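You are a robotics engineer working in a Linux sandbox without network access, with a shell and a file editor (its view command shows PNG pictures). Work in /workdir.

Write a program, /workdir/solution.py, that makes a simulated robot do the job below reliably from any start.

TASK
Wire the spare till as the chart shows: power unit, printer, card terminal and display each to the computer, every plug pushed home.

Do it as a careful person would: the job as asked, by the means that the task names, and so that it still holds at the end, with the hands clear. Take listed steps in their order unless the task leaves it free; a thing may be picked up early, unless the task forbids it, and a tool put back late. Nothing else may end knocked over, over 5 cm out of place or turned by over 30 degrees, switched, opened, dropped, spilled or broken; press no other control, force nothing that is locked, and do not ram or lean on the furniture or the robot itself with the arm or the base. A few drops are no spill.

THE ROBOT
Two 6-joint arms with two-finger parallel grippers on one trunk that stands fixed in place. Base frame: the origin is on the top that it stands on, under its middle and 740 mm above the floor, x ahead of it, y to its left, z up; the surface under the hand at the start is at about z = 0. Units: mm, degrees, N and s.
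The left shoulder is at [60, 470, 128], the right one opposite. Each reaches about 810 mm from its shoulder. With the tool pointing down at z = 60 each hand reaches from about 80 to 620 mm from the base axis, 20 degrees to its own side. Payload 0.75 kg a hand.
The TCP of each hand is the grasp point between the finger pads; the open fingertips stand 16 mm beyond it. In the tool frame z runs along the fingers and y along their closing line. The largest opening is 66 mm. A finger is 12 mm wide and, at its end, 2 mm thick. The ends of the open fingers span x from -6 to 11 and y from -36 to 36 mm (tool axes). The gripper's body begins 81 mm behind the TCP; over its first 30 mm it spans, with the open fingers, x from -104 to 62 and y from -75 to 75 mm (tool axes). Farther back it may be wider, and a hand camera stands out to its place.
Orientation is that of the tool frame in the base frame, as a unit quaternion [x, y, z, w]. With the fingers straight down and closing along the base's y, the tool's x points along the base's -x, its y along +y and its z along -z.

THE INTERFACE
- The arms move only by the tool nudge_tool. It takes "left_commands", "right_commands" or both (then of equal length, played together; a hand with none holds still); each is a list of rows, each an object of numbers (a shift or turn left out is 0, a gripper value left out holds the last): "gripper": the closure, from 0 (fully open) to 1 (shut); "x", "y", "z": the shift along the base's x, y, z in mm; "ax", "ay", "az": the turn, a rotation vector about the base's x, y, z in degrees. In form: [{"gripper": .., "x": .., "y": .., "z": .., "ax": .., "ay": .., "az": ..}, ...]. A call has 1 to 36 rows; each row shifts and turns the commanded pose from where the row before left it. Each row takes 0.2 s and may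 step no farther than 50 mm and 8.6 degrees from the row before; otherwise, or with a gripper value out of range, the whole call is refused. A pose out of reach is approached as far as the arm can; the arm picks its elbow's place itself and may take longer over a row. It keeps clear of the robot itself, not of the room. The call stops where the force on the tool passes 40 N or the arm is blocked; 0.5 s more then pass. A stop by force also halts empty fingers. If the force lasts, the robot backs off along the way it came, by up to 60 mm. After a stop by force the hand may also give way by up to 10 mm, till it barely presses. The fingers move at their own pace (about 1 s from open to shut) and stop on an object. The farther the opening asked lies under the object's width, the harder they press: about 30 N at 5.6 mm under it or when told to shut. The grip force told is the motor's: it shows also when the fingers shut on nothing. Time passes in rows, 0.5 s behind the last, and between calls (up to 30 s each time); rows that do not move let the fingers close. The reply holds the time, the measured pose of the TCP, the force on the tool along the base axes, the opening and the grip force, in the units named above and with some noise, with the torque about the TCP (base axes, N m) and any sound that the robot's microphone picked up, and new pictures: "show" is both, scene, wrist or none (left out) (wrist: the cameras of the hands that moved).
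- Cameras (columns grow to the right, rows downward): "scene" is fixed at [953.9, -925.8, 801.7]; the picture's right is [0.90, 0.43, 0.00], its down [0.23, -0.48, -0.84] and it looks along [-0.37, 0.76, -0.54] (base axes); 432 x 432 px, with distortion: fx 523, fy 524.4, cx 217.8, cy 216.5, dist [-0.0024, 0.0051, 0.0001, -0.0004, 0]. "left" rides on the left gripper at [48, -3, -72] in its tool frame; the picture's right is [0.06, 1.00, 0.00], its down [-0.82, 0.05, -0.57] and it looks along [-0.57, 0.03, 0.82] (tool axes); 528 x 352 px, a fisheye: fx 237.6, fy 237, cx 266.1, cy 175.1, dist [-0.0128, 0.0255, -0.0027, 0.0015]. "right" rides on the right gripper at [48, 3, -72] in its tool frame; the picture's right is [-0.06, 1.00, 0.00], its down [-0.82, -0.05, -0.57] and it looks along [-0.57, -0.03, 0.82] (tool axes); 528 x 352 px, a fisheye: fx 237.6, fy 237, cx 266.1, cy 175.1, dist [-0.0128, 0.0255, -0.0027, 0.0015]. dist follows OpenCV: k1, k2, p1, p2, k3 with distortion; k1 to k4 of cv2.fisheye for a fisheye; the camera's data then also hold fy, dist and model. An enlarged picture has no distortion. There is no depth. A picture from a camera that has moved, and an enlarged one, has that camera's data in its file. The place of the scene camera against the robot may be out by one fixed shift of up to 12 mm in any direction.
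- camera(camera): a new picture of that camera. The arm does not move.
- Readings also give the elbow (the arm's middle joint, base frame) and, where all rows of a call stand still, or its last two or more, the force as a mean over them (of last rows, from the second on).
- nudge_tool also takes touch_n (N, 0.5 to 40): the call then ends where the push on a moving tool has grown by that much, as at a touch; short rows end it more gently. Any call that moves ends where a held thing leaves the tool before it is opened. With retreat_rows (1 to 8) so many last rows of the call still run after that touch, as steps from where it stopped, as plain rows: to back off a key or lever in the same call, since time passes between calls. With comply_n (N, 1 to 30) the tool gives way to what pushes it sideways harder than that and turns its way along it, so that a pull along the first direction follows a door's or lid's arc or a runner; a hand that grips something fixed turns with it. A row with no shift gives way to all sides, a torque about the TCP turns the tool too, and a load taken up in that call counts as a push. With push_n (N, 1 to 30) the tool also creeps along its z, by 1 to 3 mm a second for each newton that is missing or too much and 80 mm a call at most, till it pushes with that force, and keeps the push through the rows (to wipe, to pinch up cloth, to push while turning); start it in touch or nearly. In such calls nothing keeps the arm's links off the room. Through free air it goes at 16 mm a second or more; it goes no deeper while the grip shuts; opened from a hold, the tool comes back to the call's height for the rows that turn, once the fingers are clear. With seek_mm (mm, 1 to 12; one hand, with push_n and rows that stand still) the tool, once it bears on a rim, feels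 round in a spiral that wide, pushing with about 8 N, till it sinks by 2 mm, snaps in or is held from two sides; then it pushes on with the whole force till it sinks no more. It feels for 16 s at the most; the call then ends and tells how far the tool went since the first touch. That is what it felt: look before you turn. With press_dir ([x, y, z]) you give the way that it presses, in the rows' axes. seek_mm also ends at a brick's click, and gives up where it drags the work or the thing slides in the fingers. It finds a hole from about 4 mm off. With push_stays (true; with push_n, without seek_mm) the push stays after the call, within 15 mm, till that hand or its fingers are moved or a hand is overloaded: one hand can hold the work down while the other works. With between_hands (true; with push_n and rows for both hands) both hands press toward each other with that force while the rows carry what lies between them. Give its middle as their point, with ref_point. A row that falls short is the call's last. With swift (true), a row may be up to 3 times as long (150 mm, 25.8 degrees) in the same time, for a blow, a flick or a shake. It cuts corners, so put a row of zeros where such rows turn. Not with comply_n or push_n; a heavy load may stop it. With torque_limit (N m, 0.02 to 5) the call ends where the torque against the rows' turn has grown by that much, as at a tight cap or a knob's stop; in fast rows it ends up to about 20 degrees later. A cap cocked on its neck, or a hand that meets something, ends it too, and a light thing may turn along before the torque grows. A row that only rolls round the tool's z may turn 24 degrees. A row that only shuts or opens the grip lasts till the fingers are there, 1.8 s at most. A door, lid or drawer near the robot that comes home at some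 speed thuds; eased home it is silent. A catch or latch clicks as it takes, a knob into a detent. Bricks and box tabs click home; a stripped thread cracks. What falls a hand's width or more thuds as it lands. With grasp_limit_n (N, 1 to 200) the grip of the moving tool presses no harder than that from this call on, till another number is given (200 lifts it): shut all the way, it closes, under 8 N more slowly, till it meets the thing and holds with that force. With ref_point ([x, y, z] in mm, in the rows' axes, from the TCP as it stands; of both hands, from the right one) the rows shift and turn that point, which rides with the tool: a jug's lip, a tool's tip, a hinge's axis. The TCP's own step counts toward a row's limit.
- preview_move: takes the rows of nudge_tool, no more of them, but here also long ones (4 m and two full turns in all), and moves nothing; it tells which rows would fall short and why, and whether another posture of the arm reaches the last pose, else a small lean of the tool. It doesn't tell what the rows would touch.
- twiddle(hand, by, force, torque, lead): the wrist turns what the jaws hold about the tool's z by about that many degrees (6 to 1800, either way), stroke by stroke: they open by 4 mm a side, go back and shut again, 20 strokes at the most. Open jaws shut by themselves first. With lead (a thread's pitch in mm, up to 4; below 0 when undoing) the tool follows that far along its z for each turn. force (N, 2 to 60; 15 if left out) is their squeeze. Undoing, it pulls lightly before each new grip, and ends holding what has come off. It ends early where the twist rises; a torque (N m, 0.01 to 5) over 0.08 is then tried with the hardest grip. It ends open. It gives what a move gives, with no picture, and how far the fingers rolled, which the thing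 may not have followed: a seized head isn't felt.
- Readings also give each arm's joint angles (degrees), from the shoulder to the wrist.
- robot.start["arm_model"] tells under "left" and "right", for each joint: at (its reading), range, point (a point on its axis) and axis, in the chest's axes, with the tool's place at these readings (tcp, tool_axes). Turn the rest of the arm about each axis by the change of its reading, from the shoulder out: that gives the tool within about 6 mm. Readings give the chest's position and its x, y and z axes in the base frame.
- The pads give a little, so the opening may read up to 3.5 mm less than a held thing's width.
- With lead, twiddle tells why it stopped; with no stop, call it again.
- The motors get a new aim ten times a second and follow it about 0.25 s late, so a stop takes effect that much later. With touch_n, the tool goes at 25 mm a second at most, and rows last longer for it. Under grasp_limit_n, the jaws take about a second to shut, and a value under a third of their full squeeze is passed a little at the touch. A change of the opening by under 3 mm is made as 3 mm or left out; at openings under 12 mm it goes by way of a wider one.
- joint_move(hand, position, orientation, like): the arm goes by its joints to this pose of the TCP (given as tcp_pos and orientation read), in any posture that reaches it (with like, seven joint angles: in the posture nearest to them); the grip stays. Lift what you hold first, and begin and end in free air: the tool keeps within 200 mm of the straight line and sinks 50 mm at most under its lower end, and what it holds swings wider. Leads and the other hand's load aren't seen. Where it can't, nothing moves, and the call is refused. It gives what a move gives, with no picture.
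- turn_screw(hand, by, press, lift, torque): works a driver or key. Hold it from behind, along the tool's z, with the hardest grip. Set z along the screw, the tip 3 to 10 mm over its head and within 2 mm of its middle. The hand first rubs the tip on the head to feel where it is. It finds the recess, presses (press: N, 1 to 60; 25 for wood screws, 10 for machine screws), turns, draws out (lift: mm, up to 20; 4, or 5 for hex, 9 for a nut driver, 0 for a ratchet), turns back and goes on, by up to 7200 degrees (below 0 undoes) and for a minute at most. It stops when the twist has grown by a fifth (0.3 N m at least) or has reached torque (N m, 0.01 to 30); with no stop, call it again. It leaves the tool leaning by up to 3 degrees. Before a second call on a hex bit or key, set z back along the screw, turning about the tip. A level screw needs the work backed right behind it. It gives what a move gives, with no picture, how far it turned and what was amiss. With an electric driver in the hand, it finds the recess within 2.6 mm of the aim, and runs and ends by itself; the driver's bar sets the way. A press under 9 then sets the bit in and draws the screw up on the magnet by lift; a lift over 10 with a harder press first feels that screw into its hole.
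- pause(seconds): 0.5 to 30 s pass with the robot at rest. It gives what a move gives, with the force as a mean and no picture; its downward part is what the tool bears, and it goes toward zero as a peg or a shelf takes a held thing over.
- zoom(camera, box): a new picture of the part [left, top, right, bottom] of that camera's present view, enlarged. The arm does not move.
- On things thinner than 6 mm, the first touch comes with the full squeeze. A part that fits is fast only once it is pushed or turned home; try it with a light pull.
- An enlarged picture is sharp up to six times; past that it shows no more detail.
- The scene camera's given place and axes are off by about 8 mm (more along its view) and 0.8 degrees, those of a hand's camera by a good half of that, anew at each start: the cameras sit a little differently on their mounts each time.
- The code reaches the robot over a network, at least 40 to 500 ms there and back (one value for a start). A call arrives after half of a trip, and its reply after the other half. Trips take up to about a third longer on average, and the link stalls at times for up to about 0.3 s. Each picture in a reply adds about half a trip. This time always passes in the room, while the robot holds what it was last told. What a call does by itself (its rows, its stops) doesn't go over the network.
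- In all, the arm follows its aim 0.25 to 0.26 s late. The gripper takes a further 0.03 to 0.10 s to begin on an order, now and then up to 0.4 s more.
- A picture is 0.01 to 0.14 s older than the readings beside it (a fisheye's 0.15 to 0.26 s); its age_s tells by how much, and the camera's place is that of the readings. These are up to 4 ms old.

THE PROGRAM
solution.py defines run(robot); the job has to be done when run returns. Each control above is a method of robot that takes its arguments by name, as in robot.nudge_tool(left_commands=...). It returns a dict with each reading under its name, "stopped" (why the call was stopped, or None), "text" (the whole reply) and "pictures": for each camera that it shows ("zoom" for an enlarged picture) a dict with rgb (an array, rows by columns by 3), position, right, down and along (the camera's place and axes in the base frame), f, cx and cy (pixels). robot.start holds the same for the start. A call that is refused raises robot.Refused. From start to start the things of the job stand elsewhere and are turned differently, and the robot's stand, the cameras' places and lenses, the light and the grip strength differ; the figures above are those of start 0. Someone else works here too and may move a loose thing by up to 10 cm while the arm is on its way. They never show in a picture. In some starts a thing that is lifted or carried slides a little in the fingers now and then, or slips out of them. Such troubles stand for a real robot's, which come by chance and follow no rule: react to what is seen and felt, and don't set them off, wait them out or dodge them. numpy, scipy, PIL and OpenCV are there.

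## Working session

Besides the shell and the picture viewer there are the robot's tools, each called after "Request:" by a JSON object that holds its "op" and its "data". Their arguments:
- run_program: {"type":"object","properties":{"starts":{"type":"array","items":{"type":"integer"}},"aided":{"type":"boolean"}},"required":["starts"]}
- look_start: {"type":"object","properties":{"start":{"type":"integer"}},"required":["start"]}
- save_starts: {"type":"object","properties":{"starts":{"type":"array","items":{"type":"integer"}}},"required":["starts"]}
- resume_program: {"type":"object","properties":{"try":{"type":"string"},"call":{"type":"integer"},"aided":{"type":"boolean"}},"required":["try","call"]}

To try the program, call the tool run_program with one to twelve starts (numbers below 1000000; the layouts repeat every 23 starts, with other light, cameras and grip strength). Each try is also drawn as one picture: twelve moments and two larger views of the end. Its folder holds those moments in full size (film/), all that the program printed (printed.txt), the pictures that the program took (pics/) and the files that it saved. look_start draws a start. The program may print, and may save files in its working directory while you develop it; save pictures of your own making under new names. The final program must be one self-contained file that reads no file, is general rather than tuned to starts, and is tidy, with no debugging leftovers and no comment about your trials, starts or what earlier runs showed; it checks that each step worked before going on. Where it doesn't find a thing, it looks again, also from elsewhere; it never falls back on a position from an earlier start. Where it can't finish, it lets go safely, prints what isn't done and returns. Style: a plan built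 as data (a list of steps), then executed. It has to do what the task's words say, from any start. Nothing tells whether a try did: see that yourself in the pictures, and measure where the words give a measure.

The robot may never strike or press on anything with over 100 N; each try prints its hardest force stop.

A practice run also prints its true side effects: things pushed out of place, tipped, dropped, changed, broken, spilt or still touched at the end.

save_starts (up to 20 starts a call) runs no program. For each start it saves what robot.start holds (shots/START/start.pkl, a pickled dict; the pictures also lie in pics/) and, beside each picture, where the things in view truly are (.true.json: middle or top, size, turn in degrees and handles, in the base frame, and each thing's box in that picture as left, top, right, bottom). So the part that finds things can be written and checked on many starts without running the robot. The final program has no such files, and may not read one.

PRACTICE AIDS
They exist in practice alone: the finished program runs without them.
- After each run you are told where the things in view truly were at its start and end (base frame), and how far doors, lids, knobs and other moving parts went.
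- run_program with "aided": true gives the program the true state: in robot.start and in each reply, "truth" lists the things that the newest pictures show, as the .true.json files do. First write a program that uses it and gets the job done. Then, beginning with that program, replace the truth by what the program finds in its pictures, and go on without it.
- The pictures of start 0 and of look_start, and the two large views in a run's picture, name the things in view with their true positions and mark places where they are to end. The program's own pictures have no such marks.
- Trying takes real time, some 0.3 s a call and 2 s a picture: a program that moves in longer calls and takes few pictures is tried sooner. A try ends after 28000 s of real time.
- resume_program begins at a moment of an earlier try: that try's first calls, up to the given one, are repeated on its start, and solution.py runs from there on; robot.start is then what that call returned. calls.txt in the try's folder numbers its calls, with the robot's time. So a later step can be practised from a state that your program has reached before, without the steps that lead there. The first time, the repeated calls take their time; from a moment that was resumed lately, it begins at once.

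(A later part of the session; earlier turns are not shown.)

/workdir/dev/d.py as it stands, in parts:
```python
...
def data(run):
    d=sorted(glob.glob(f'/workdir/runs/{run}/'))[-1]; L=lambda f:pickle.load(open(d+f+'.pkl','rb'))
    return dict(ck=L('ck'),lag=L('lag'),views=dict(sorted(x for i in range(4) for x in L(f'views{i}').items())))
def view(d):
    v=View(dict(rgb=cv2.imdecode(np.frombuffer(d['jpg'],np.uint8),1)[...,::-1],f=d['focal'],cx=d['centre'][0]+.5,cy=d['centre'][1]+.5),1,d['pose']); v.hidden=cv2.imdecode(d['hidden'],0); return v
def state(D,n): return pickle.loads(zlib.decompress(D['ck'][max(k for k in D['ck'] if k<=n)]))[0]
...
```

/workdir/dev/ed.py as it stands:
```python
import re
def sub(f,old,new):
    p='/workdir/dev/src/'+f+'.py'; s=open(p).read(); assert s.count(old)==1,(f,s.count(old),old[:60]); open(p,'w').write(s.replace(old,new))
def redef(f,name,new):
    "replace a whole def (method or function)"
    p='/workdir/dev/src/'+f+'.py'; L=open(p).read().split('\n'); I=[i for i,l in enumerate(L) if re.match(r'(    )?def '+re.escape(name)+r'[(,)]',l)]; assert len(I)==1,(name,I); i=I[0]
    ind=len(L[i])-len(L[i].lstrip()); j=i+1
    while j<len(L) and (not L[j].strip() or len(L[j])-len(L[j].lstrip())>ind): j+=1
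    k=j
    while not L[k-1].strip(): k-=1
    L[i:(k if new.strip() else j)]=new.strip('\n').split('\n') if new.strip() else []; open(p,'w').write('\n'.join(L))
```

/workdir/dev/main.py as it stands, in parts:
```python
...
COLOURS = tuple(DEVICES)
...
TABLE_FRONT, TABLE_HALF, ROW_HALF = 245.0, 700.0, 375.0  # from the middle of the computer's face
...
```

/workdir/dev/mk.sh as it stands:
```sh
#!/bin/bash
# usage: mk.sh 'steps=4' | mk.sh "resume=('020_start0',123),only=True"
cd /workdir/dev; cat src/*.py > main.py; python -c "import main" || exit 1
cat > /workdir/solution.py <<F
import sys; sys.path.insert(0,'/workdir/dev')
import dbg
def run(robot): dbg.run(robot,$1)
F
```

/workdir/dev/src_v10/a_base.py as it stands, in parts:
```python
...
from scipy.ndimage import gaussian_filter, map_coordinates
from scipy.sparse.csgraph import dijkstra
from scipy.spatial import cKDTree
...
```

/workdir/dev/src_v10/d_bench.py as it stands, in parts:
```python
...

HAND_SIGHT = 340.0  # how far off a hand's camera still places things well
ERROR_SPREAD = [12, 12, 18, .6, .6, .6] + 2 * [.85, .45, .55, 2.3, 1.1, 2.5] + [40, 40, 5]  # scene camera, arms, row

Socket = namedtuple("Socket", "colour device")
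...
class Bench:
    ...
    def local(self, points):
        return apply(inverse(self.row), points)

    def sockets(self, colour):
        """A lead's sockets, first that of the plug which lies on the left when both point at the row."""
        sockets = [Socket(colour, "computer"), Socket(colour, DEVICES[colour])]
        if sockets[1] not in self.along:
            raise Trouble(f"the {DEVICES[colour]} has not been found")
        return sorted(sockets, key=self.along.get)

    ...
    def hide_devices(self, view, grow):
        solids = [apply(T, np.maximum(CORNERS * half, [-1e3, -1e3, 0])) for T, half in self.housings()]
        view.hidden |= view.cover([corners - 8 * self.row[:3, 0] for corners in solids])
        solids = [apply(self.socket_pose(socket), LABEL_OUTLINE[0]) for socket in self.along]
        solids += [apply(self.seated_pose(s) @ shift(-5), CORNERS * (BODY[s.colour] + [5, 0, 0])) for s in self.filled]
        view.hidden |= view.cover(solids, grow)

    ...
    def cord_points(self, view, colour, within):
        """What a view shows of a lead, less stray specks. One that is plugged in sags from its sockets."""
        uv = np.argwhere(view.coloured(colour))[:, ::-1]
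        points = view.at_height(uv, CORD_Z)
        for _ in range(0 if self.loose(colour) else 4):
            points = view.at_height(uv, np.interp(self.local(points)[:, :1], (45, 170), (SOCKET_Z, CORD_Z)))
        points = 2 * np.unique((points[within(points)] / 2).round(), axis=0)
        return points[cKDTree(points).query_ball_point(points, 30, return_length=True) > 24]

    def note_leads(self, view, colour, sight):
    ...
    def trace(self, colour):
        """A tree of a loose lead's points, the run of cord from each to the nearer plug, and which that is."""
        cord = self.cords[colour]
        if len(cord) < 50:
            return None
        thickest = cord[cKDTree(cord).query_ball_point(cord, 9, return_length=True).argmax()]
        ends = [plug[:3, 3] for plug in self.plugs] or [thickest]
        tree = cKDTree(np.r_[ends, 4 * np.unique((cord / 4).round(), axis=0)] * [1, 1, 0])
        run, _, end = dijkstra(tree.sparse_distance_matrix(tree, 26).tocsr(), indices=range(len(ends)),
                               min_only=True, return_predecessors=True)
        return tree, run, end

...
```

Request:
{"op": "run_program", "data": {"starts": [1000,1001,1002,1003,1004,1005,1006,1007,1008,1009,1010,1011]}}

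```text
start 1000: the program ran to its end; ended at 1621 s after 886 calls; force stops 0; side effects: none; picture: runs/059_start1000/film.png
truly, at the start (base frame, mm): red lead middle [522.0, 113.0, 3.0]; red plug middle [536.0, -18.0, 6.0], turned 176.0 degrees; red plug middle [488.0, -14.0, 6.0], turned 176.0 degrees; blue lead middle [638.0, 184.0, 3.0]; blue plug middle [634.0, 52.0, 6.0], turned 168.0 degrees; blue plug middle [587.0, 62.0, 6.0], turned 168.0 degrees; yellow lead middle [477.0, -321.0, 3.0]; yellow plug middle [535.0, -201.0, 6.0], turned -16.0 degrees; yellow plug middle [489.0, -188.0, 6.0], turned -16.0 degrees; green lead middle [620.0, -283.0, 3.0]; green plug middle [641.0, -152.0, 6.0], turned 2.0 degrees; green plug middle [593.0, -154.0, 6.0], turned 2.0 degrees; wiring chart middle [149.0, 76.0, 210.0], turned 95.0 degrees
truly, at the end (base frame, mm): red lead middle [558.0, -244.0, 16.0]; red plug middle [441.0, -360.0, 35.0], turned 91.0 degrees; red plug middle [440.0, -128.0, 35.0], turned 90.0 degrees; blue lead middle [564.0, -159.0, 16.0]; blue plug middle [441.0, -245.0, 36.0], turned 91.0 degrees; blue plug middle [441.0, -76.0, 36.0], turned 90.0 degrees; yellow lead middle [565.0, 58.0, 17.0]; yellow plug middle [439.0, 130.0, 36.0], turned 89.0 degrees; yellow plug middle [439.0, -24.0, 36.0], turned 90.0 degrees; green lead middle [559.0, 140.0, 19.0]; green plug middle [441.0, 250.0, 36.0], turned 90.0 degrees; green plug middle [441.0, 28.0, 37.0], turned 90.0 degrees

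start 1001: the program ran to its end; ended at 1363 s after 942 calls; force stops 1, the hardest at 40 N; side effects: none; picture: runs/059_start1001/film.png
truly, at the start (base frame, mm): red lead middle [476.0, 182.0, 3.0]; red plug middle [532.0, 62.0, 6.0], turned -165.0 degrees; red plug middle [486.0, 50.0, 6.0], turned -165.0 degrees; blue lead middle [605.0, 179.0, 3.0]; blue plug middle [627.0, 49.0, 6.0], turned 179.0 degrees; blue plug middle [579.0, 49.0, 6.0], turned 179.0 degrees; yellow lead middle [481.0, -319.0, 3.0]; yellow plug middle [541.0, -199.0, 6.0], turned -16.0 degrees; yellow plug middle [494.0, -186.0, 6.0], turned -16.0 degrees; green lead middle [575.0, -162.0, 3.0]; green plug middle [543.0, -38.0, 6.0], turned 17.0 degrees; green plug middle [497.0, -53.0, 6.0], turned 17.0 degrees; wiring chart middle [154.0, 30.0, 210.0], turned 82.0 degrees
truly, at the end (base frame, mm): red lead middle [557.0, -244.0, 17.0]; red plug middle [442.0, -360.0, 35.0], turned 91.0 degrees; red plug middle [440.0, -128.0, 36.0], turned 90.0 degrees; blue lead middle [563.0, -160.0, 14.0]; blue plug middle [441.0, -245.0, 35.0], turned 90.0 degrees; blue plug middle [441.0, -76.0, 36.0], turned 90.0 degrees; yellow lead middle [565.0, 56.0, 16.0]; yellow plug middle [439.0, 129.0, 36.0], turned 89.0 degrees; yellow plug middle [439.0, -24.0, 36.0], turned 90.0 degrees; green lead middle [558.0, 146.0, 18.0]; green plug middle [441.0, 250.0, 36.0], turned 90.0 degrees; green plug middle [441.0, 28.0, 36.0], turned 91.0 degrees

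start 1002: the program ran to its end; ended at 1588 s after 965 calls; force stops 1, the hardest at 40 N; side effects: none; picture: runs/059_start1002/film.png
truly, at the start (base frame, mm): red lead middle [464.0, 74.0, 3.0]; red plug middle [526.0, -32.0, 6.0], turned -146.0 degrees; red plug middle [487.0, -59.0, 6.0], turned -146.0 degrees; blue lead middle [636.0, 173.0, 3.0]; blue plug middle [595.0, 48.0, 6.0], turned 152.0 degrees; blue plug middle [553.0, 71.0, 6.0], turned 152.0 degrees; yellow lead middle [522.0, -279.0, 3.0]; yellow plug middle [516.0, -146.0, 6.0], turned 13.0 degrees; yellow plug middle [468.0, -155.0, 6.0], turned 14.0 degrees; green lead middle [584.0, -371.0, 4.0]; green plug middle [621.0, -235.0, 6.0], turned -7.0 degrees; green plug middle [573.0, -250.0, 6.0], turned -12.0 degrees; wiring chart middle [150.0, -180.0, 210.0], turned 96.0 degrees
truly, at the end (base frame, mm): red lead middle [556.0, -253.0, 17.0]; red plug middle [441.0, -360.0, 35.0], turned 90.0 degrees; red plug middle [440.0, -128.0, 36.0], turned 90.0 degrees; blue lead middle [564.0, -159.0, 16.0]; blue plug middle [441.0, -245.0, 36.0], turned 91.0 degrees; blue plug middle [441.0, -76.0, 36.0], turned 89.0 degrees; yellow lead middle [565.0, 52.0, 16.0]; yellow plug middle [439.0, 129.0, 36.0], turned 88.0 degrees; yellow plug middle [439.0, -25.0, 36.0], turned 88.0 degrees; green lead middle [559.0, 141.0, 19.0]; green plug middle [441.0, 250.0, 36.0], turned 90.0 degrees; green plug middle [441.0, 28.0, 37.0], turned 90.0 degrees

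start 1003: the program ran to its end; ended at 1480 s after 879 calls; force stops 0; side effects: none; picture: runs/059_start1003/film.png
truly, at the start (base frame, mm): red lead middle [464.0, 234.0, 3.0]; red plug middle [513.0, 122.0, 6.0], turned -153.0 degrees; red plug middle [470.0, 100.0, 6.0], turned -153.0 degrees; blue lead middle [553.0, 286.0, 3.0]; blue plug middle [606.0, 165.0, 6.0], turned -167.0 degrees; blue plug middle [559.0, 154.0, 6.0], turned -167.0 degrees; yellow lead middle [468.0, -149.0, 3.0]; yellow plug middle [533.0, -41.0, 6.0], turned -35.0 degrees; yellow plug middle [494.0, -14.0, 6.0], turned -35.0 degrees; green lead middle [593.0, -246.0, 3.0]; green plug middle [607.0, -114.0, 6.0], turned 5.0 degrees; green plug middle [559.0, -118.0, 6.0], turned 5.0 degrees; wiring chart middle [148.0, -89.0, 210.0], turned 87.0 degrees
truly, at the end (base frame, mm): red lead middle [557.0, -201.0, 16.0]; red plug middle [441.0, -310.0, 36.0], turned 91.0 degrees; red plug middle [440.0, -78.0, 36.0], turned 90.0 degrees; blue lead middle [564.0, -109.0, 18.0]; blue plug middle [441.0, -195.0, 36.0], turned 90.0 degrees; blue plug middle [441.0, -26.0, 36.0], turned 90.0 degrees; yellow lead middle [564.0, 117.0, 17.0]; yellow plug middle [439.0, 180.0, 36.0], turned 90.0 degrees; yellow plug middle [439.0, 26.0, 36.0], turned 91.0 degrees; green lead middle [559.0, 190.0, 18.0]; green plug middle [441.0, 300.0, 36.0], turned 90.0 degrees; green plug middle [441.0, 78.0, 36.0], turned 90.0 degrees

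start 1004: the program ran to its end; ended at 1897 s after 1304 calls; force stops 4, the hardest at 40 N; side effects: none; picture: runs/059_start1004/film.png
truly, at the start (base frame, mm): red lead middle [488.0, 125.0, 3.0]; red plug middle [523.0, -2.0, 6.0], turned -175.0 degrees; red plug middle [476.0, -6.0, 6.0], turned -175.0 degrees; blue lead middle [617.0, 144.0, 3.0]; blue plug middle [636.0, 13.0, 6.0], turned 178.0 degrees; blue plug middle [588.0, 15.0, 6.0], turned 178.0 degrees; yellow lead middle [455.0, -346.0, 3.0]; yellow plug middle [503.0, -233.0, 6.0], turned -30.0 degrees; yellow plug middle [461.0, -209.0, 6.0], turned -30.0 degrees; green lead middle [553.0, -212.0, 3.0]; green plug middle [519.0, -85.0, 6.0], turned 23.0 degrees; green plug middle [475.0, -104.0, 6.0], turned 23.0 degrees; wiring chart middle [168.0, -184.0, 210.0], turned 89.0 degrees
truly, at the end (base frame, mm): red lead middle [557.0, -295.0, 17.0]; red plug middle [440.0, -410.0, 36.0], turned 90.0 degrees; red plug middle [441.0, -178.0, 35.0], turned 90.0 degrees; blue lead middle [564.0, -212.0, 16.0]; blue plug middle [441.0, -295.0, 36.0], turned 90.0 degrees; blue plug middle [441.0, -126.0, 36.0], turned 90.0 degrees; yellow lead middle [563.0, 21.0, 17.0]; yellow plug middle [439.0, 80.0, 36.0], turned 89.0 degrees; yellow plug middle [439.0, -74.0, 36.0], turned 90.0 degrees; green lead middle [559.0, 91.0, 19.0]; green plug middle [441.0, 199.0, 35.0], turned 89.0 degrees; green plug middle [441.0, -22.0, 37.0], turned 90.0 degrees
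Setback in trying to connect the card terminal: a plug does not come to lie so that it can be plugged in

start 1005: the program ran to its end; ended at 1230 s after 846 calls; force stops 0; side effects: none; picture: runs/059_start1005/film.png
truly, at the start (base frame, mm): red lead middle [466.0, 160.0, 3.0]; red plug middle [474.0, 25.0, 6.0], turned 157.0 degrees; red plug middle [430.0, 44.0, 6.0], turned 157.0 degrees; blue lead middle [536.0, 302.0, 3.0]; blue plug middle [547.0, 171.0, 6.0], turned 174.0 degrees; blue plug middle [499.0, 176.0, 6.0], turned 174.0 degrees; yellow lead middle [436.0, -219.0, 3.0]; yellow plug middle [459.0, -87.0, 6.0], turned 0.0 degrees; yellow plug middle [411.0, -88.0, 6.0], turned 0.0 degrees; green lead middle [538.0, -179.0, 3.0]; green plug middle [562.0, -49.0, 6.0], turned 0.0 degrees; green plug middle [514.0, -49.0, 6.0], turned 0.0 degrees; wiring chart middle [139.0, 6.0, 210.0], turned 92.0 degrees
truly, at the end (base frame, mm): red lead middle [505.0, -181.0, 16.0]; red plug middle [391.0, -310.0, 35.0], turned 91.0 degrees; red plug middle [391.0, -78.0, 35.0], turned 90.0 degrees; blue lead middle [514.0, -108.0, 18.0]; blue plug middle [390.0, -195.0, 36.0], turned 90.0 degrees; blue plug middle [391.0, -26.0, 36.0], turned 90.0 degrees; yellow lead middle [515.0, 101.0, 15.0]; yellow plug middle [389.0, 180.0, 35.0], turned 90.0 degrees; yellow plug middle [389.0, 26.0, 36.0], turned 90.0 degrees; green lead middle [509.0, 191.0, 17.0]; green plug middle [391.0, 300.0, 36.0], turned 90.0 degrees; green plug middle [391.0, 78.0, 36.0], turned 90.0 degrees

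start 1006: the program ran to its end; ended at 2843 s after 1719 calls; force stops 0; side effects: none; picture: runs/059_start1006/film.png
truly, at the start (base frame, mm): red lead middle [474.0, 147.0, 3.0]; red plug middle [533.0, 29.0, 6.0], turned -164.0 degrees; red plug middle [487.0, 16.0, 6.0], turned -164.0 degrees; blue lead middle [671.0, 183.0, -1.0]; blue plug middle [629.0, 58.0, 6.0], turned 151.0 degrees; blue plug middle [587.0, 81.0, 6.0], turned 151.0 degrees; yellow lead middle [519.0, -315.0, 4.0]; yellow plug middle [526.0, -181.0, 6.0], turned 3.0 degrees; yellow plug middle [477.0, -187.0, 6.0], turned 10.0 degrees; green lead middle [532.0, -260.0, 3.0]; green plug middle [622.0, -165.0, 6.0], turned -34.0 degrees; green plug middle [583.0, -137.0, 6.0], turned -33.0 degrees; wiring chart middle [184.0, 61.0, 210.0], turned 75.0 degrees
truly, at the end (base frame, mm): red lead middle [555.0, -251.0, 19.0]; red plug middle [440.0, -360.0, 36.0], turned 91.0 degrees; red plug middle [440.0, -128.0, 36.0], turned 90.0 degrees; blue lead middle [564.0, -160.0, 16.0]; blue plug middle [441.0, -245.0, 36.0], turned 91.0 degrees; blue plug middle [441.0, -76.0, 36.0], turned 89.0 degrees; yellow lead middle [565.0, 54.0, 16.0]; yellow plug middle [439.0, 130.0, 36.0], turned 89.0 degrees; yellow plug middle [439.0, -23.0, 36.0], turned 91.0 degrees; green lead middle [559.0, 139.0, 17.0]; green plug middle [441.0, 250.0, 36.0], turned 91.0 degrees; green plug middle [441.0, 28.0, 36.0], turned 90.0 degrees
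Setback in trying to clear the yellow lead away: the cord is not where it was seen
Setback in trying to clear the yellow lead away: the cord is not where it was seen
Setback in trying to clear the yellow lead away: the cord is not where it was seen
Setback in trying to clear the yellow lead away: the fingers did not get the cord alone
Not done: clear the yellow lead away
Setback in trying to lay the blue lead before its sockets: the fingers did not get the cord alone
Setback in trying to lay the yellow lead before its sockets: the fingers did not get the cord alone
Setback in trying to lay the yellow lead before its sockets: the fingers did not get the cord alone
Setback in trying to lay the yellow lead before its sockets: the fingers did not get the cord alone
Setback in trying to lay the yellow lead before its sockets: the fingers did not get the cord alone
Not done: lay the yellow lead before its sockets
Setback in trying to connect the card terminal: the plug is not between the fingers
Setback in trying to connect the card terminal: the fingers did not get the cord alone

start 1007: the program ran to its end; ended at 1598 s after 990 calls; force stops 1, the hardest at 42 N; side effects: none; picture: runs/059_start1007/film.png
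truly, at the start (base frame, mm): red lead middle [502.0, 93.0, 3.0]; red plug middle [552.0, -36.0, 6.0], turned -169.0 degrees; red plug middle [501.0, -33.0, 6.0], turned -165.0 degrees; blue lead middle [514.0, 161.0, 4.0]; blue plug middle [596.0, 58.0, 6.0], turned -150.0 degrees; blue plug middle [554.0, 34.0, 6.0], turned -151.0 degrees; yellow lead middle [458.0, -282.0, 3.0]; yellow plug middle [501.0, -161.0, 6.0], turned -20.0 degrees; yellow plug middle [456.0, -145.0, 6.0], turned -20.0 degrees; green lead middle [614.0, -260.0, 3.0]; green plug middle [640.0, -130.0, 6.0], turned -1.0 degrees; green plug middle [592.0, -129.0, 6.0], turned -1.0 degrees; wiring chart middle [146.0, -140.0, 210.0], turned 94.0 degrees
truly, at the end (base frame, mm): red lead middle [555.0, -235.0, 20.0]; red plug middle [440.0, -128.0, 35.0], turned -90.0 degrees; red plug middle [441.0, -360.0, 35.0], turned -90.0 degrees; blue lead middle [564.0, -161.0, 15.0]; blue plug middle [441.0, -244.0, 36.0], turned 92.0 degrees; blue plug middle [441.0, -77.0, 35.0], turned 88.0 degrees; yellow lead middle [563.0, 69.0, 16.0]; yellow plug middle [439.0, 130.0, 36.0], turned 89.0 degrees; yellow plug middle [439.0, -24.0, 36.0], turned 91.0 degrees; green lead middle [559.0, 139.0, 18.0]; green plug middle [441.0, 250.0, 36.0], turned 89.0 degrees; green plug middle [442.0, 28.0, 36.0], turned 90.0 degrees
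Setback in trying to clear the yellow lead away: the cord is not where it was seen
Setback in trying to lay the red lead before its sockets: stopped in row 4 (right hand): the held thing left the tool; the commanded pose is now the measured one
Setback in trying to lay the red lead before its sockets: stopped in row 4 (right hand): the force on the tool passed its limit at 42 N (the readings are from after the stop); the commanded pose is now the measured one

start 1008: the program ran to its end; ended at 1922 s after 1421 calls; force stops 0; side effects: none; picture: runs/059_start1008/film.png
truly, at the start (base frame, mm): red lead middle [504.0, 1.0, 3.0]; red plug middle [531.0, -128.0, 6.0], turned -179.0 degrees; red plug middle [483.0, -129.0, 6.0], turned -179.0 degrees; blue lead middle [626.0, -25.0, 3.0]; blue plug middle [644.0, -156.0, 6.0], turned 177.0 degrees; blue plug middle [596.0, -154.0, 6.0], turned 177.0 degrees; yellow lead middle [479.0, -373.0, 3.0]; yellow plug middle [525.0, -250.0, 6.0], turned -15.0 degrees; yellow plug middle [479.0, -238.0, 6.0], turned -15.0 degrees; green lead middle [602.0, -451.0, 3.0]; green plug middle [611.0, -319.0, 6.0], turned 7.0 degrees; green plug middle [563.0, -325.0, 6.0], turned 7.0 degrees; wiring chart middle [191.0, -36.0, 210.0], turned 95.0 degrees
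truly, at the end (base frame, mm): red lead middle [557.0, -343.0, 17.0]; red plug middle [440.0, -460.0, 36.0], turned 90.0 degrees; red plug middle [441.0, -228.0, 35.0], turned 90.0 degrees; blue lead middle [564.0, -262.0, 16.0]; blue plug middle [441.0, -345.0, 35.0], turned 91.0 degrees; blue plug middle [441.0, -176.0, 36.0], turned 90.0 degrees; yellow lead middle [554.0, -65.0, 14.0]; yellow plug middle [439.0, 30.0, 36.0], turned 91.0 degrees; yellow plug middle [439.0, -124.0, 36.0], turned 91.0 degrees; green lead middle [559.0, 40.0, 17.0]; green plug middle [441.0, 150.0, 36.0], turned 90.0 degrees; green plug middle [441.0, -72.0, 36.0], turned 90.0 degrees
Setback in trying to connect the card terminal: a plug does not come to lie so that it can be plugged in
Setback in trying to connect the card terminal: a plug does not come to lie so that it can be plugged in
Setback in trying to put the chart back: stopped in row 6 (right hand): the held thing left the tool; the commanded pose is now the measured one

start 1009: the program ran to its end; ended at 2181 s after 1405 calls; force stops 0; side effects: none; picture: runs/059_start1009/film.png
truly, at the start (base frame, mm): red lead middle [462.0, 139.0, 3.0]; red plug middle [508.0, 20.0, 6.0], turned -162.0 degrees; red plug middle [463.0, 5.0, 6.0], turned -162.0 degrees; blue lead middle [515.0, 24.0, 3.0]; blue plug middle [518.0, -108.0, 6.0], turned 171.0 degrees; blue plug middle [470.0, -100.0, 6.0], turned 171.0 degrees; yellow lead middle [458.0, -353.0, 3.0]; yellow plug middle [507.0, -236.0, 6.0], turned -25.0 degrees; yellow plug middle [463.0, -215.0, 6.0], turned -25.0 degrees; green lead middle [635.0, -311.0, 3.0]; green plug middle [621.0, -180.0, 6.0], turned 16.0 degrees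; green plug middle [575.0, -193.0, 6.0], turned 16.0 degrees; wiring chart middle [83.0, -176.0, 210.0], turned 39.0 degrees
truly, at the end (base frame, mm): red lead middle [556.0, -301.0, 17.0]; red plug middle [441.0, -410.0, 35.0], turned 91.0 degrees; red plug middle [440.0, -178.0, 36.0], turned 90.0 degrees; blue lead middle [565.0, -212.0, 18.0]; blue plug middle [441.0, -295.0, 36.0], turned 91.0 degrees; blue plug middle [441.0, -126.0, 36.0], turned 90.0 degrees; yellow lead middle [563.0, 19.0, 16.0]; yellow plug middle [439.0, 79.0, 36.0], turned 89.0 degrees; yellow plug middle [439.0, -74.0, 36.0], turned 91.0 degrees; green lead middle [553.0, 104.0, 18.0]; green plug middle [441.0, 199.0, 36.0], turned 88.0 degrees; green plug middle [441.0, -22.0, 36.0], turned 90.0 degrees
Setback in trying to connect the display: a plug does not come to lie so that it can be plugged in
Setback in trying to connect the display: a plug does not come to lie so that it can be plugged in

start 1010: the program ran to its end; ended at 1562 s after 1009 calls; force stops 0; side effects: none; picture: runs/059_start1010/film.png
truly, at the start (base frame, mm): red lead middle [554.0, 326.0, 3.0]; red plug middle [522.0, 198.0, 6.0], turned 156.0 degrees; red plug middle [478.0, 218.0, 6.0], turned 156.0 degrees; blue lead middle [652.0, 174.0, 2.0]; blue plug middle [631.0, 43.0, 6.0], turned 160.0 degrees; blue plug middle [586.0, 60.0, 6.0], turned 160.0 degrees; yellow lead middle [469.0, -161.0, 3.0]; yellow plug middle [503.0, -31.0, 6.0], turned -5.0 degrees; yellow plug middle [456.0, -27.0, 6.0], turned -5.0 degrees; green lead middle [618.0, -192.0, 3.0]; green plug middle [642.0, -62.0, 6.0], turned 0.0 degrees; green plug middle [594.0, -62.0, 6.0],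 turned 0.0 degrees; wiring chart middle [213.0, 13.0, 210.0], turned 94.0 degrees
truly, at the end (base frame, mm): red lead middle [557.0, -143.0, 15.0]; red plug middle [441.0, -260.0, 35.0], turned 91.0 degrees; red plug middle [440.0, -28.0, 36.0], turned 90.0 degrees; blue lead middle [564.0, -60.0, 16.0]; blue plug middle [441.0, -145.0, 36.0], turned 90.0 degrees; blue plug middle [441.0, 24.0, 36.0], turned 89.0 degrees; yellow lead middle [565.0, 152.0, 16.0]; yellow plug middle [439.0, 230.0, 36.0], turned 90.0 degrees; yellow plug middle [439.0, 76.0, 36.0], turned 90.0 degrees; green lead middle [559.0, 239.0, 17.0]; green plug middle [441.0, 350.0, 36.0], turned 90.0 degrees; green plug middle [441.0, 128.0, 36.0], turned 90.0 degrees
Setback in trying to clear the blue lead away: stopped in row 19 (left hand): the held thing left the tool; the commanded pose is now the measured one
Setback in trying to connect the printer: the plug is not where it was seen
Setback in trying to connect the card terminal: the plug is not where it was seen

start 1011: the program ran to its end; ended at 1652 s after 927 calls; force stops 0; side effects: none; picture: runs/059_start1011/film.png
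truly, at the start (base frame, mm): red lead middle [468.0, 124.0, 3.0]; red plug middle [509.0, -1.0, 6.0], turned -171.0 degrees; red plug middle [461.0, -9.0, 6.0], turned -171.0 degrees; blue lead middle [586.0, 157.0, 3.0]; blue plug middle [617.0, 28.0, 6.0], turned -177.0 degrees; blue plug middle [569.0, 26.0, 6.0], turned -177.0 degrees; yellow lead middle [465.0, -325.0, 3.0]; yellow plug middle [520.0, -208.0, 6.0], turned -25.0 degrees; yellow plug middle [476.0, -188.0, 6.0], turned -25.0 degrees; green lead middle [582.0, -241.0, 3.0]; green plug middle [614.0, -113.0, 6.0], turned -3.0 degrees; green plug middle [566.0, -110.0, 6.0], turned -3.0 degrees; wiring chart middle [158.0, -108.0, 210.0], turned 98.0 degrees
truly, at the end (base frame, mm): red lead middle [557.0, -245.0, 16.0]; red plug middle [441.0, -360.0, 35.0], turned 90.0 degrees; red plug middle [441.0, -128.0, 35.0], turned 90.0 degrees; blue lead middle [564.0, -160.0, 14.0]; blue plug middle [441.0, -245.0, 36.0], turned 90.0 degrees; blue plug middle [441.0, -76.0, 36.0], turned 90.0 degrees; yellow lead middle [564.0, 65.0, 16.0]; yellow plug middle [439.0, 130.0, 36.0], turned 90.0 degrees; yellow plug middle [439.0, -24.0, 36.0], turned 90.0 degrees; green lead middle [559.0, 140.0, 18.0]; green plug middle [441.0, 250.0, 36.0], turned 90.0 degrees; green plug middle [441.0, 28.0, 36.0], turned 90.0 degrees
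Setback in trying to clear the yellow lead away: the fingers did not get the cord alone
```

View /workdir/runs/059_start1006/film.png

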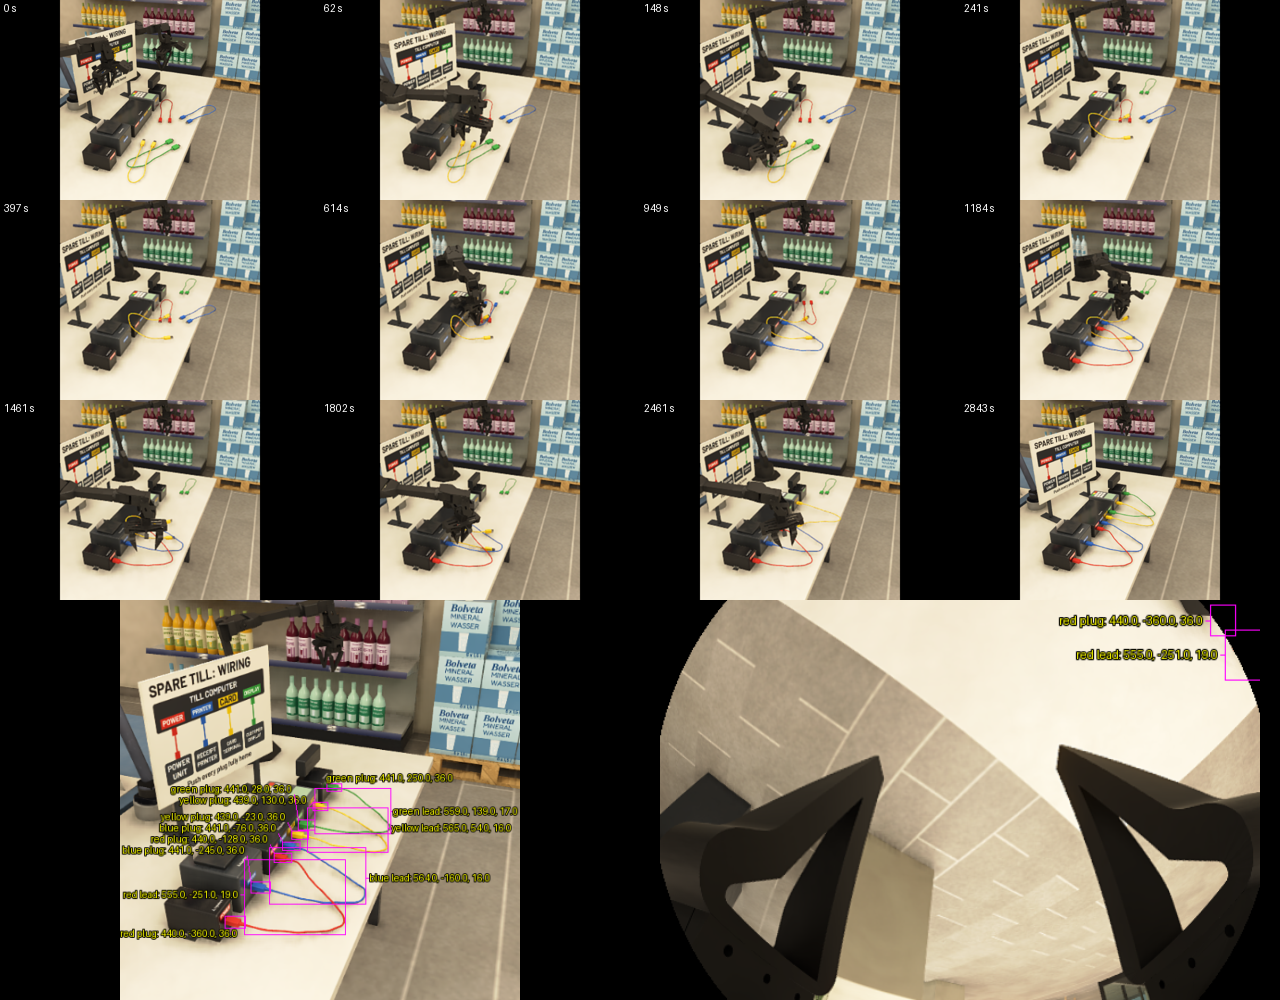

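```bash
cd /workdir; ls runs/059_start1006 | head; ls runs/059_start1006/pics | wc -l; cat dev/raw.py; df -h /workdir | tail -1
```

```text
calls.txt
film
film.png
pics
printed.txt
solution.py
984
"""raw.py RUN cols scale from-to : stitched scene views and hand views of an unlogged run"""
import sys,glob,json,numpy as np,cv2,os
run=glob.glob('/workdir/runs/'+sys.argv[1].replace('_','_start'))[0]; cols=int(sys.argv[2]); size=int(sys.argv[3])
S=json.load(open(run+'/pics/000_scene.json')); ims=[]; last=None
for rg in sys.argv[4:]:
  lo,hi=map(int,(rg.split('-')*2)[:2])
  for n in range(lo,hi+1):
    f=run+'/pics/%03d_zoom'%n
    if not os.path.exists(f+'.png'): last=None; continue
    j=json.load(open(f+'.json')); im=cv2.imread(f+'.png')
    if np.allclose(j['position'],S['position'],atol=1):
        if last is None: last=np.zeros((size,size,3),np.uint8); ims.append((n,last))
        k=S['f']*size/432/j['f']; M=np.array([[k,0,S['cx']*size/432-k*j['cx']],[0,k,S['cy']*size/432-k*j['cy']]])
        w=cv2.warpAffine(cv2.GaussianBlur(im,(0,0),.4/k),M,(size,size)); np.maximum(last,w,out=last)
    else: ims.append((n,cv2.resize(im,(size,size),interpolation=cv2.INTER_AREA))); last=None
for n,im in ims: cv2.putText(im,str(n),(5,25),0,.8,(255,0,255),2)
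ims=[i for _,i in ims]; ims+=[ims[0]*0]*(-len(ims)%cols)
cv2.imwrite('/workdir/v/a.png',np.vstack([np.hstack(ims[i:i+cols]) for i in range(0,len(ims),cols)]))
/dev/vda        252G   13G   69G  16% /
```

```bash
cd /workdir/dev; grep -n '' ../runs/059_start1006/calls.txt | sed -n 140,260p | cut -c1-90 | awk '{printf "%s | ", $0} NR%4==0{print ""}' | head -5; python raw.py 059_1006 3 600 135-235
```

```text
140:140 236.2 s joint_move | 141:141 236.5 s zoom | 142:142 236.7 s zoom | 143:143 236.9 s zoom | 
144:144 237.2 s zoom | 145:145 237.4 s zoom | 146:146 237.7 s zoom | 147:147 237.9 s zoom | 
148:148 241.3 s nudge_tool | 149:149 245.0 s nudge_tool | 150:150 246.1 s nudge_tool | 151:151 246.2 s zoom | 
152:152 248.2 s nudge_tool | 153:153 251.3 s nudge_tool | 154:154 252.2 s joint_move | 155:155 260.1 s nudge_tool | 
156:156 261.6 s nudge_tool | 157:157 262.7 s nudge_tool | 158:158 262.9 s zoom | 159:159 270.1 s nudge_tool | 
```

View /workdir/v/a.png

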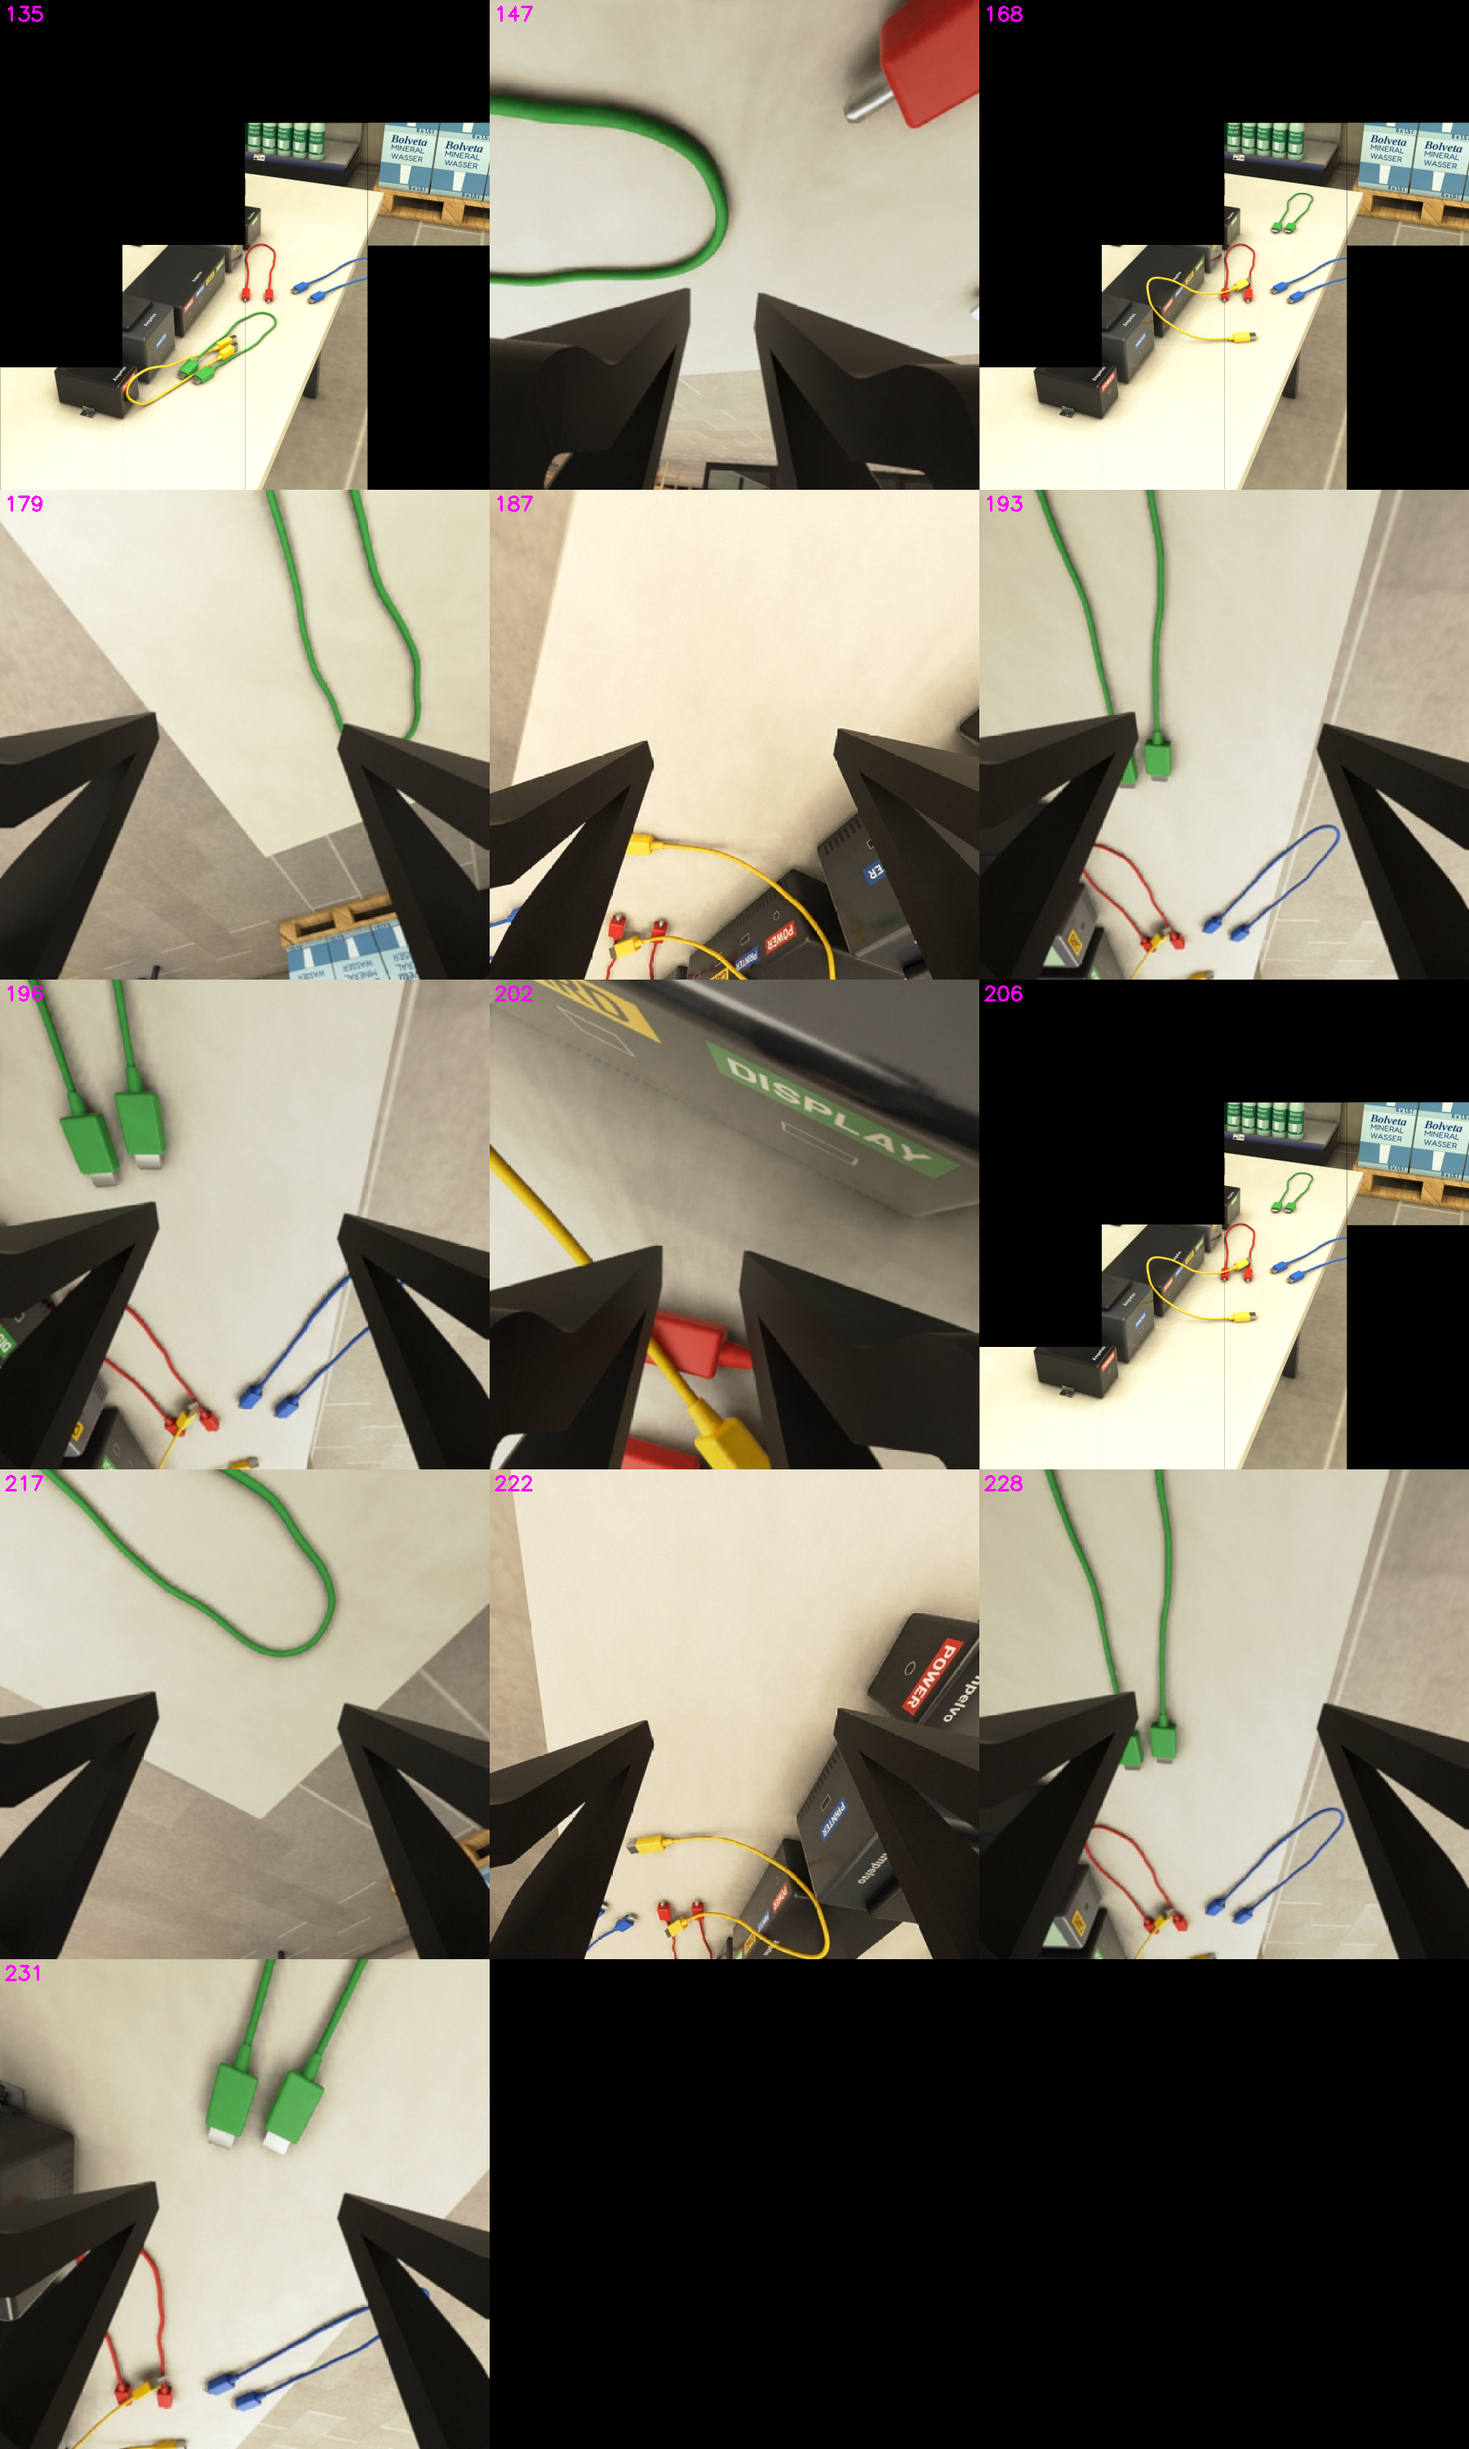

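```bash
cd /workdir/dev; cat > e.py <<'E'
from ed import *
sub('d_bench','''        return points[cKDTree(points).query_ball_point(points, 30, return_length=True) > 24]
''','''        tree = cKDTree(points)
        _, patches = connected_components(tree.sparse_distance_matrix(tree, CORD_GAP))
        return points[np.bincount(patches, self.local(points)[:, 0] < TABLE_FRONT - 10)[patches] > 24]
''')
sub('d_bench','''"""What a view shows of a lead, less stray specks. One that is plugged in sags from its sockets."""''',
'''"""What a view shows of a lead, less specks and what is off the table. One that is plugged in sags."""''')
sub('d_bench','''tree.sparse_distance_matrix(tree, 26)''','''tree.sparse_distance_matrix(tree, CORD_GAP)''')
sub('d_bench','''HAND_SIGHT = 340.0  # how far off a hand's camera still places things well
''','''HAND_SIGHT = 340.0  # how far off a hand's camera still places things well
CORD_GAP = 26.0  # the longest hidden piece across which a cord is followed
''')
sub('a_base','import dijkstra','import connected_components, dijkstra')
E
python e.py; ./mk.sh 'steps=7'; cat > t3b.py <<'E'
from d import *
D=data('058_start244'); b=state(D,594).bench; v=view(D['views'][584])
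for c in COLOURS: print(b.cord_points(v,c,b.on_table).shape)
v=view(D['views'][580]); b.hide_devices(v,5)
import time; t=time.time()
for c in COLOURS: print(b.cord_points(v,c,b.on_table).shape)
print(time.time()-t)
E
python t3b.py; grep -n '' ../runs/059_start1006/calls.txt | sed -n 120,142p | awk '{printf "%s | ", $0}'; ls ../runs/059_start1006/pics | grep png | sed -n 60,100p | tr '\n' ' '
```

```text
(0, 3)
(0, 3)
(0, 3)
(0, 3)
(867, 3)
(858, 3)
(0, 3)
(0, 3)
0.3209717273712158
120:120 198.3 s nudge_tool | 121:121 199.4 s nudge_tool | 122:122 200.2 s nudge_tool | 123:123 200.4 s zoom | 124:124 201.8 s nudge_tool | 125:125 203.3 s nudge_tool | 126:126 204.5 s nudge_tool | 127:127 205.6 s nudge_tool | 128:128 206.7 s nudge_tool | 129:129 207.7 s nudge_tool | 130:130 208.8 s nudge_tool | 131:131 209.7 s nudge_tool | 132:132 210.7 s nudge_tool | 133:133 215.6 s nudge_tool | 134:134 221.1 s nudge_tool | 135:135 228.8 s nudge_tool | 136:136 229.8 s nudge_tool | 137:137 231.7 s nudge_tool | 138:138 232.6 s nudge_tool | 139:139 235.3 s nudge_tool | 140:140 236.2 s joint_move | 141:141 236.5 s zoom | 142:142 236.7 s zoom | 1047_zoom.png 1048_zoom.png 1049_zoom.png 104_zoom.png 1050_zoom.png 1051_zoom.png 1054_zoom.png 105_zoom.png 1060_zoom.png 1065_zoom.png 1068_zoom.png 106_zoom.png 1076_zoom.png 1095_zoom.png 1096_zoom.png 1097_zoom.png 1098_zoom.png 1099_zoom.png 1100_zoom.png 1101_zoom.png 1104_zoom.png 1111_zoom.png 1116_zoom.png 1119_zoom.png 1128_zoom.png 113_zoom.png 1147_zoom.png 1148_zoom.png 1149_zoom.png 1150_zoom.png 1151_zoom.png 1152_zoom.png 1153_zoom.png 1156_zoom.png 1162_zoom.png 1167_zoom.png 1170_zoom.png 1177_zoom.png 1215_zoom.png 1216_zoom.png 1217_zoom.png 
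```

Request:
{"op": "resume_program", "data": {"try": "059_start1006", "call": 140, "aided": true}}

```text
start 1006: the program crashed; ended at 236 s after 0 calls; force stops 0; side effects: none; picture: runs/060_start1006/film.png
truly, at the start (base frame, mm): red lead middle [474.0, 147.0, 3.0]; red plug middle [533.0, 29.0, 6.0], turned -164.0 degrees; red plug middle [487.0, 16.0, 6.0], turned -164.0 degrees; blue lead middle [671.0, 183.0, -1.0]; blue plug middle [629.0, 58.0, 6.0], turned 151.0 degrees; blue plug middle [587.0, 81.0, 6.0], turned 151.0 degrees; yellow lead middle [519.0, -315.0, 4.0]; yellow plug middle [526.0, -181.0, 6.0], turned 3.0 degrees; yellow plug middle [477.0, -187.0, 6.0], turned 10.0 degrees; green lead middle [532.0, -260.0, 3.0]; green plug middle [622.0, -165.0, 6.0], turned -34.0 degrees; green plug middle [583.0, -137.0, 6.0], turned -33.0 degrees; wiring chart middle [184.0, 61.0, 210.0], turned 75.0 degrees
truly, at the end (base frame, mm): red lead middle [474.0, 148.0, 3.0]; red plug middle [533.0, 30.0, 6.0], turned -165.0 degrees; red plug middle [487.0, 16.0, 6.0], turned -164.0 degrees; blue lead middle [671.0, 183.0, -1.0]; blue plug middle [629.0, 58.0, 6.0], turned 151.0 degrees; blue plug middle [587.0, 81.0, 6.0], turned 151.0 degrees; yellow lead middle [450.0, -100.0, 46.0]; yellow plug middle [567.0, -112.0, 6.0], turned -61.0 degrees; yellow plug middle [510.0, 54.0, 13.0], turned -25.0 degrees; green lead middle [520.0, 483.0, 3.0]; green plug middle [504.0, 349.0, 6.0], turned -178.0 degrees; green plug middle [536.0, 358.0, 6.0], turned 177.0 degrees
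Traceback (most recent call last):
  File "solution.py", line 3, in run
    def run(robot): dbg.run(robot,steps=7)
                    ~~~~~~~^^^^^^^^^^^^^^^
  File "/workdir/dev/dbg.py", line 82, in run
    log('END real %.0f cpu %.0f filled %d'%(time.time()-t0,time.process_time()-c0,len(F.bench.filled)))
                                                                                      ^^^^^^^
AttributeError: 'NoneType' object has no attribute 'bench'
```

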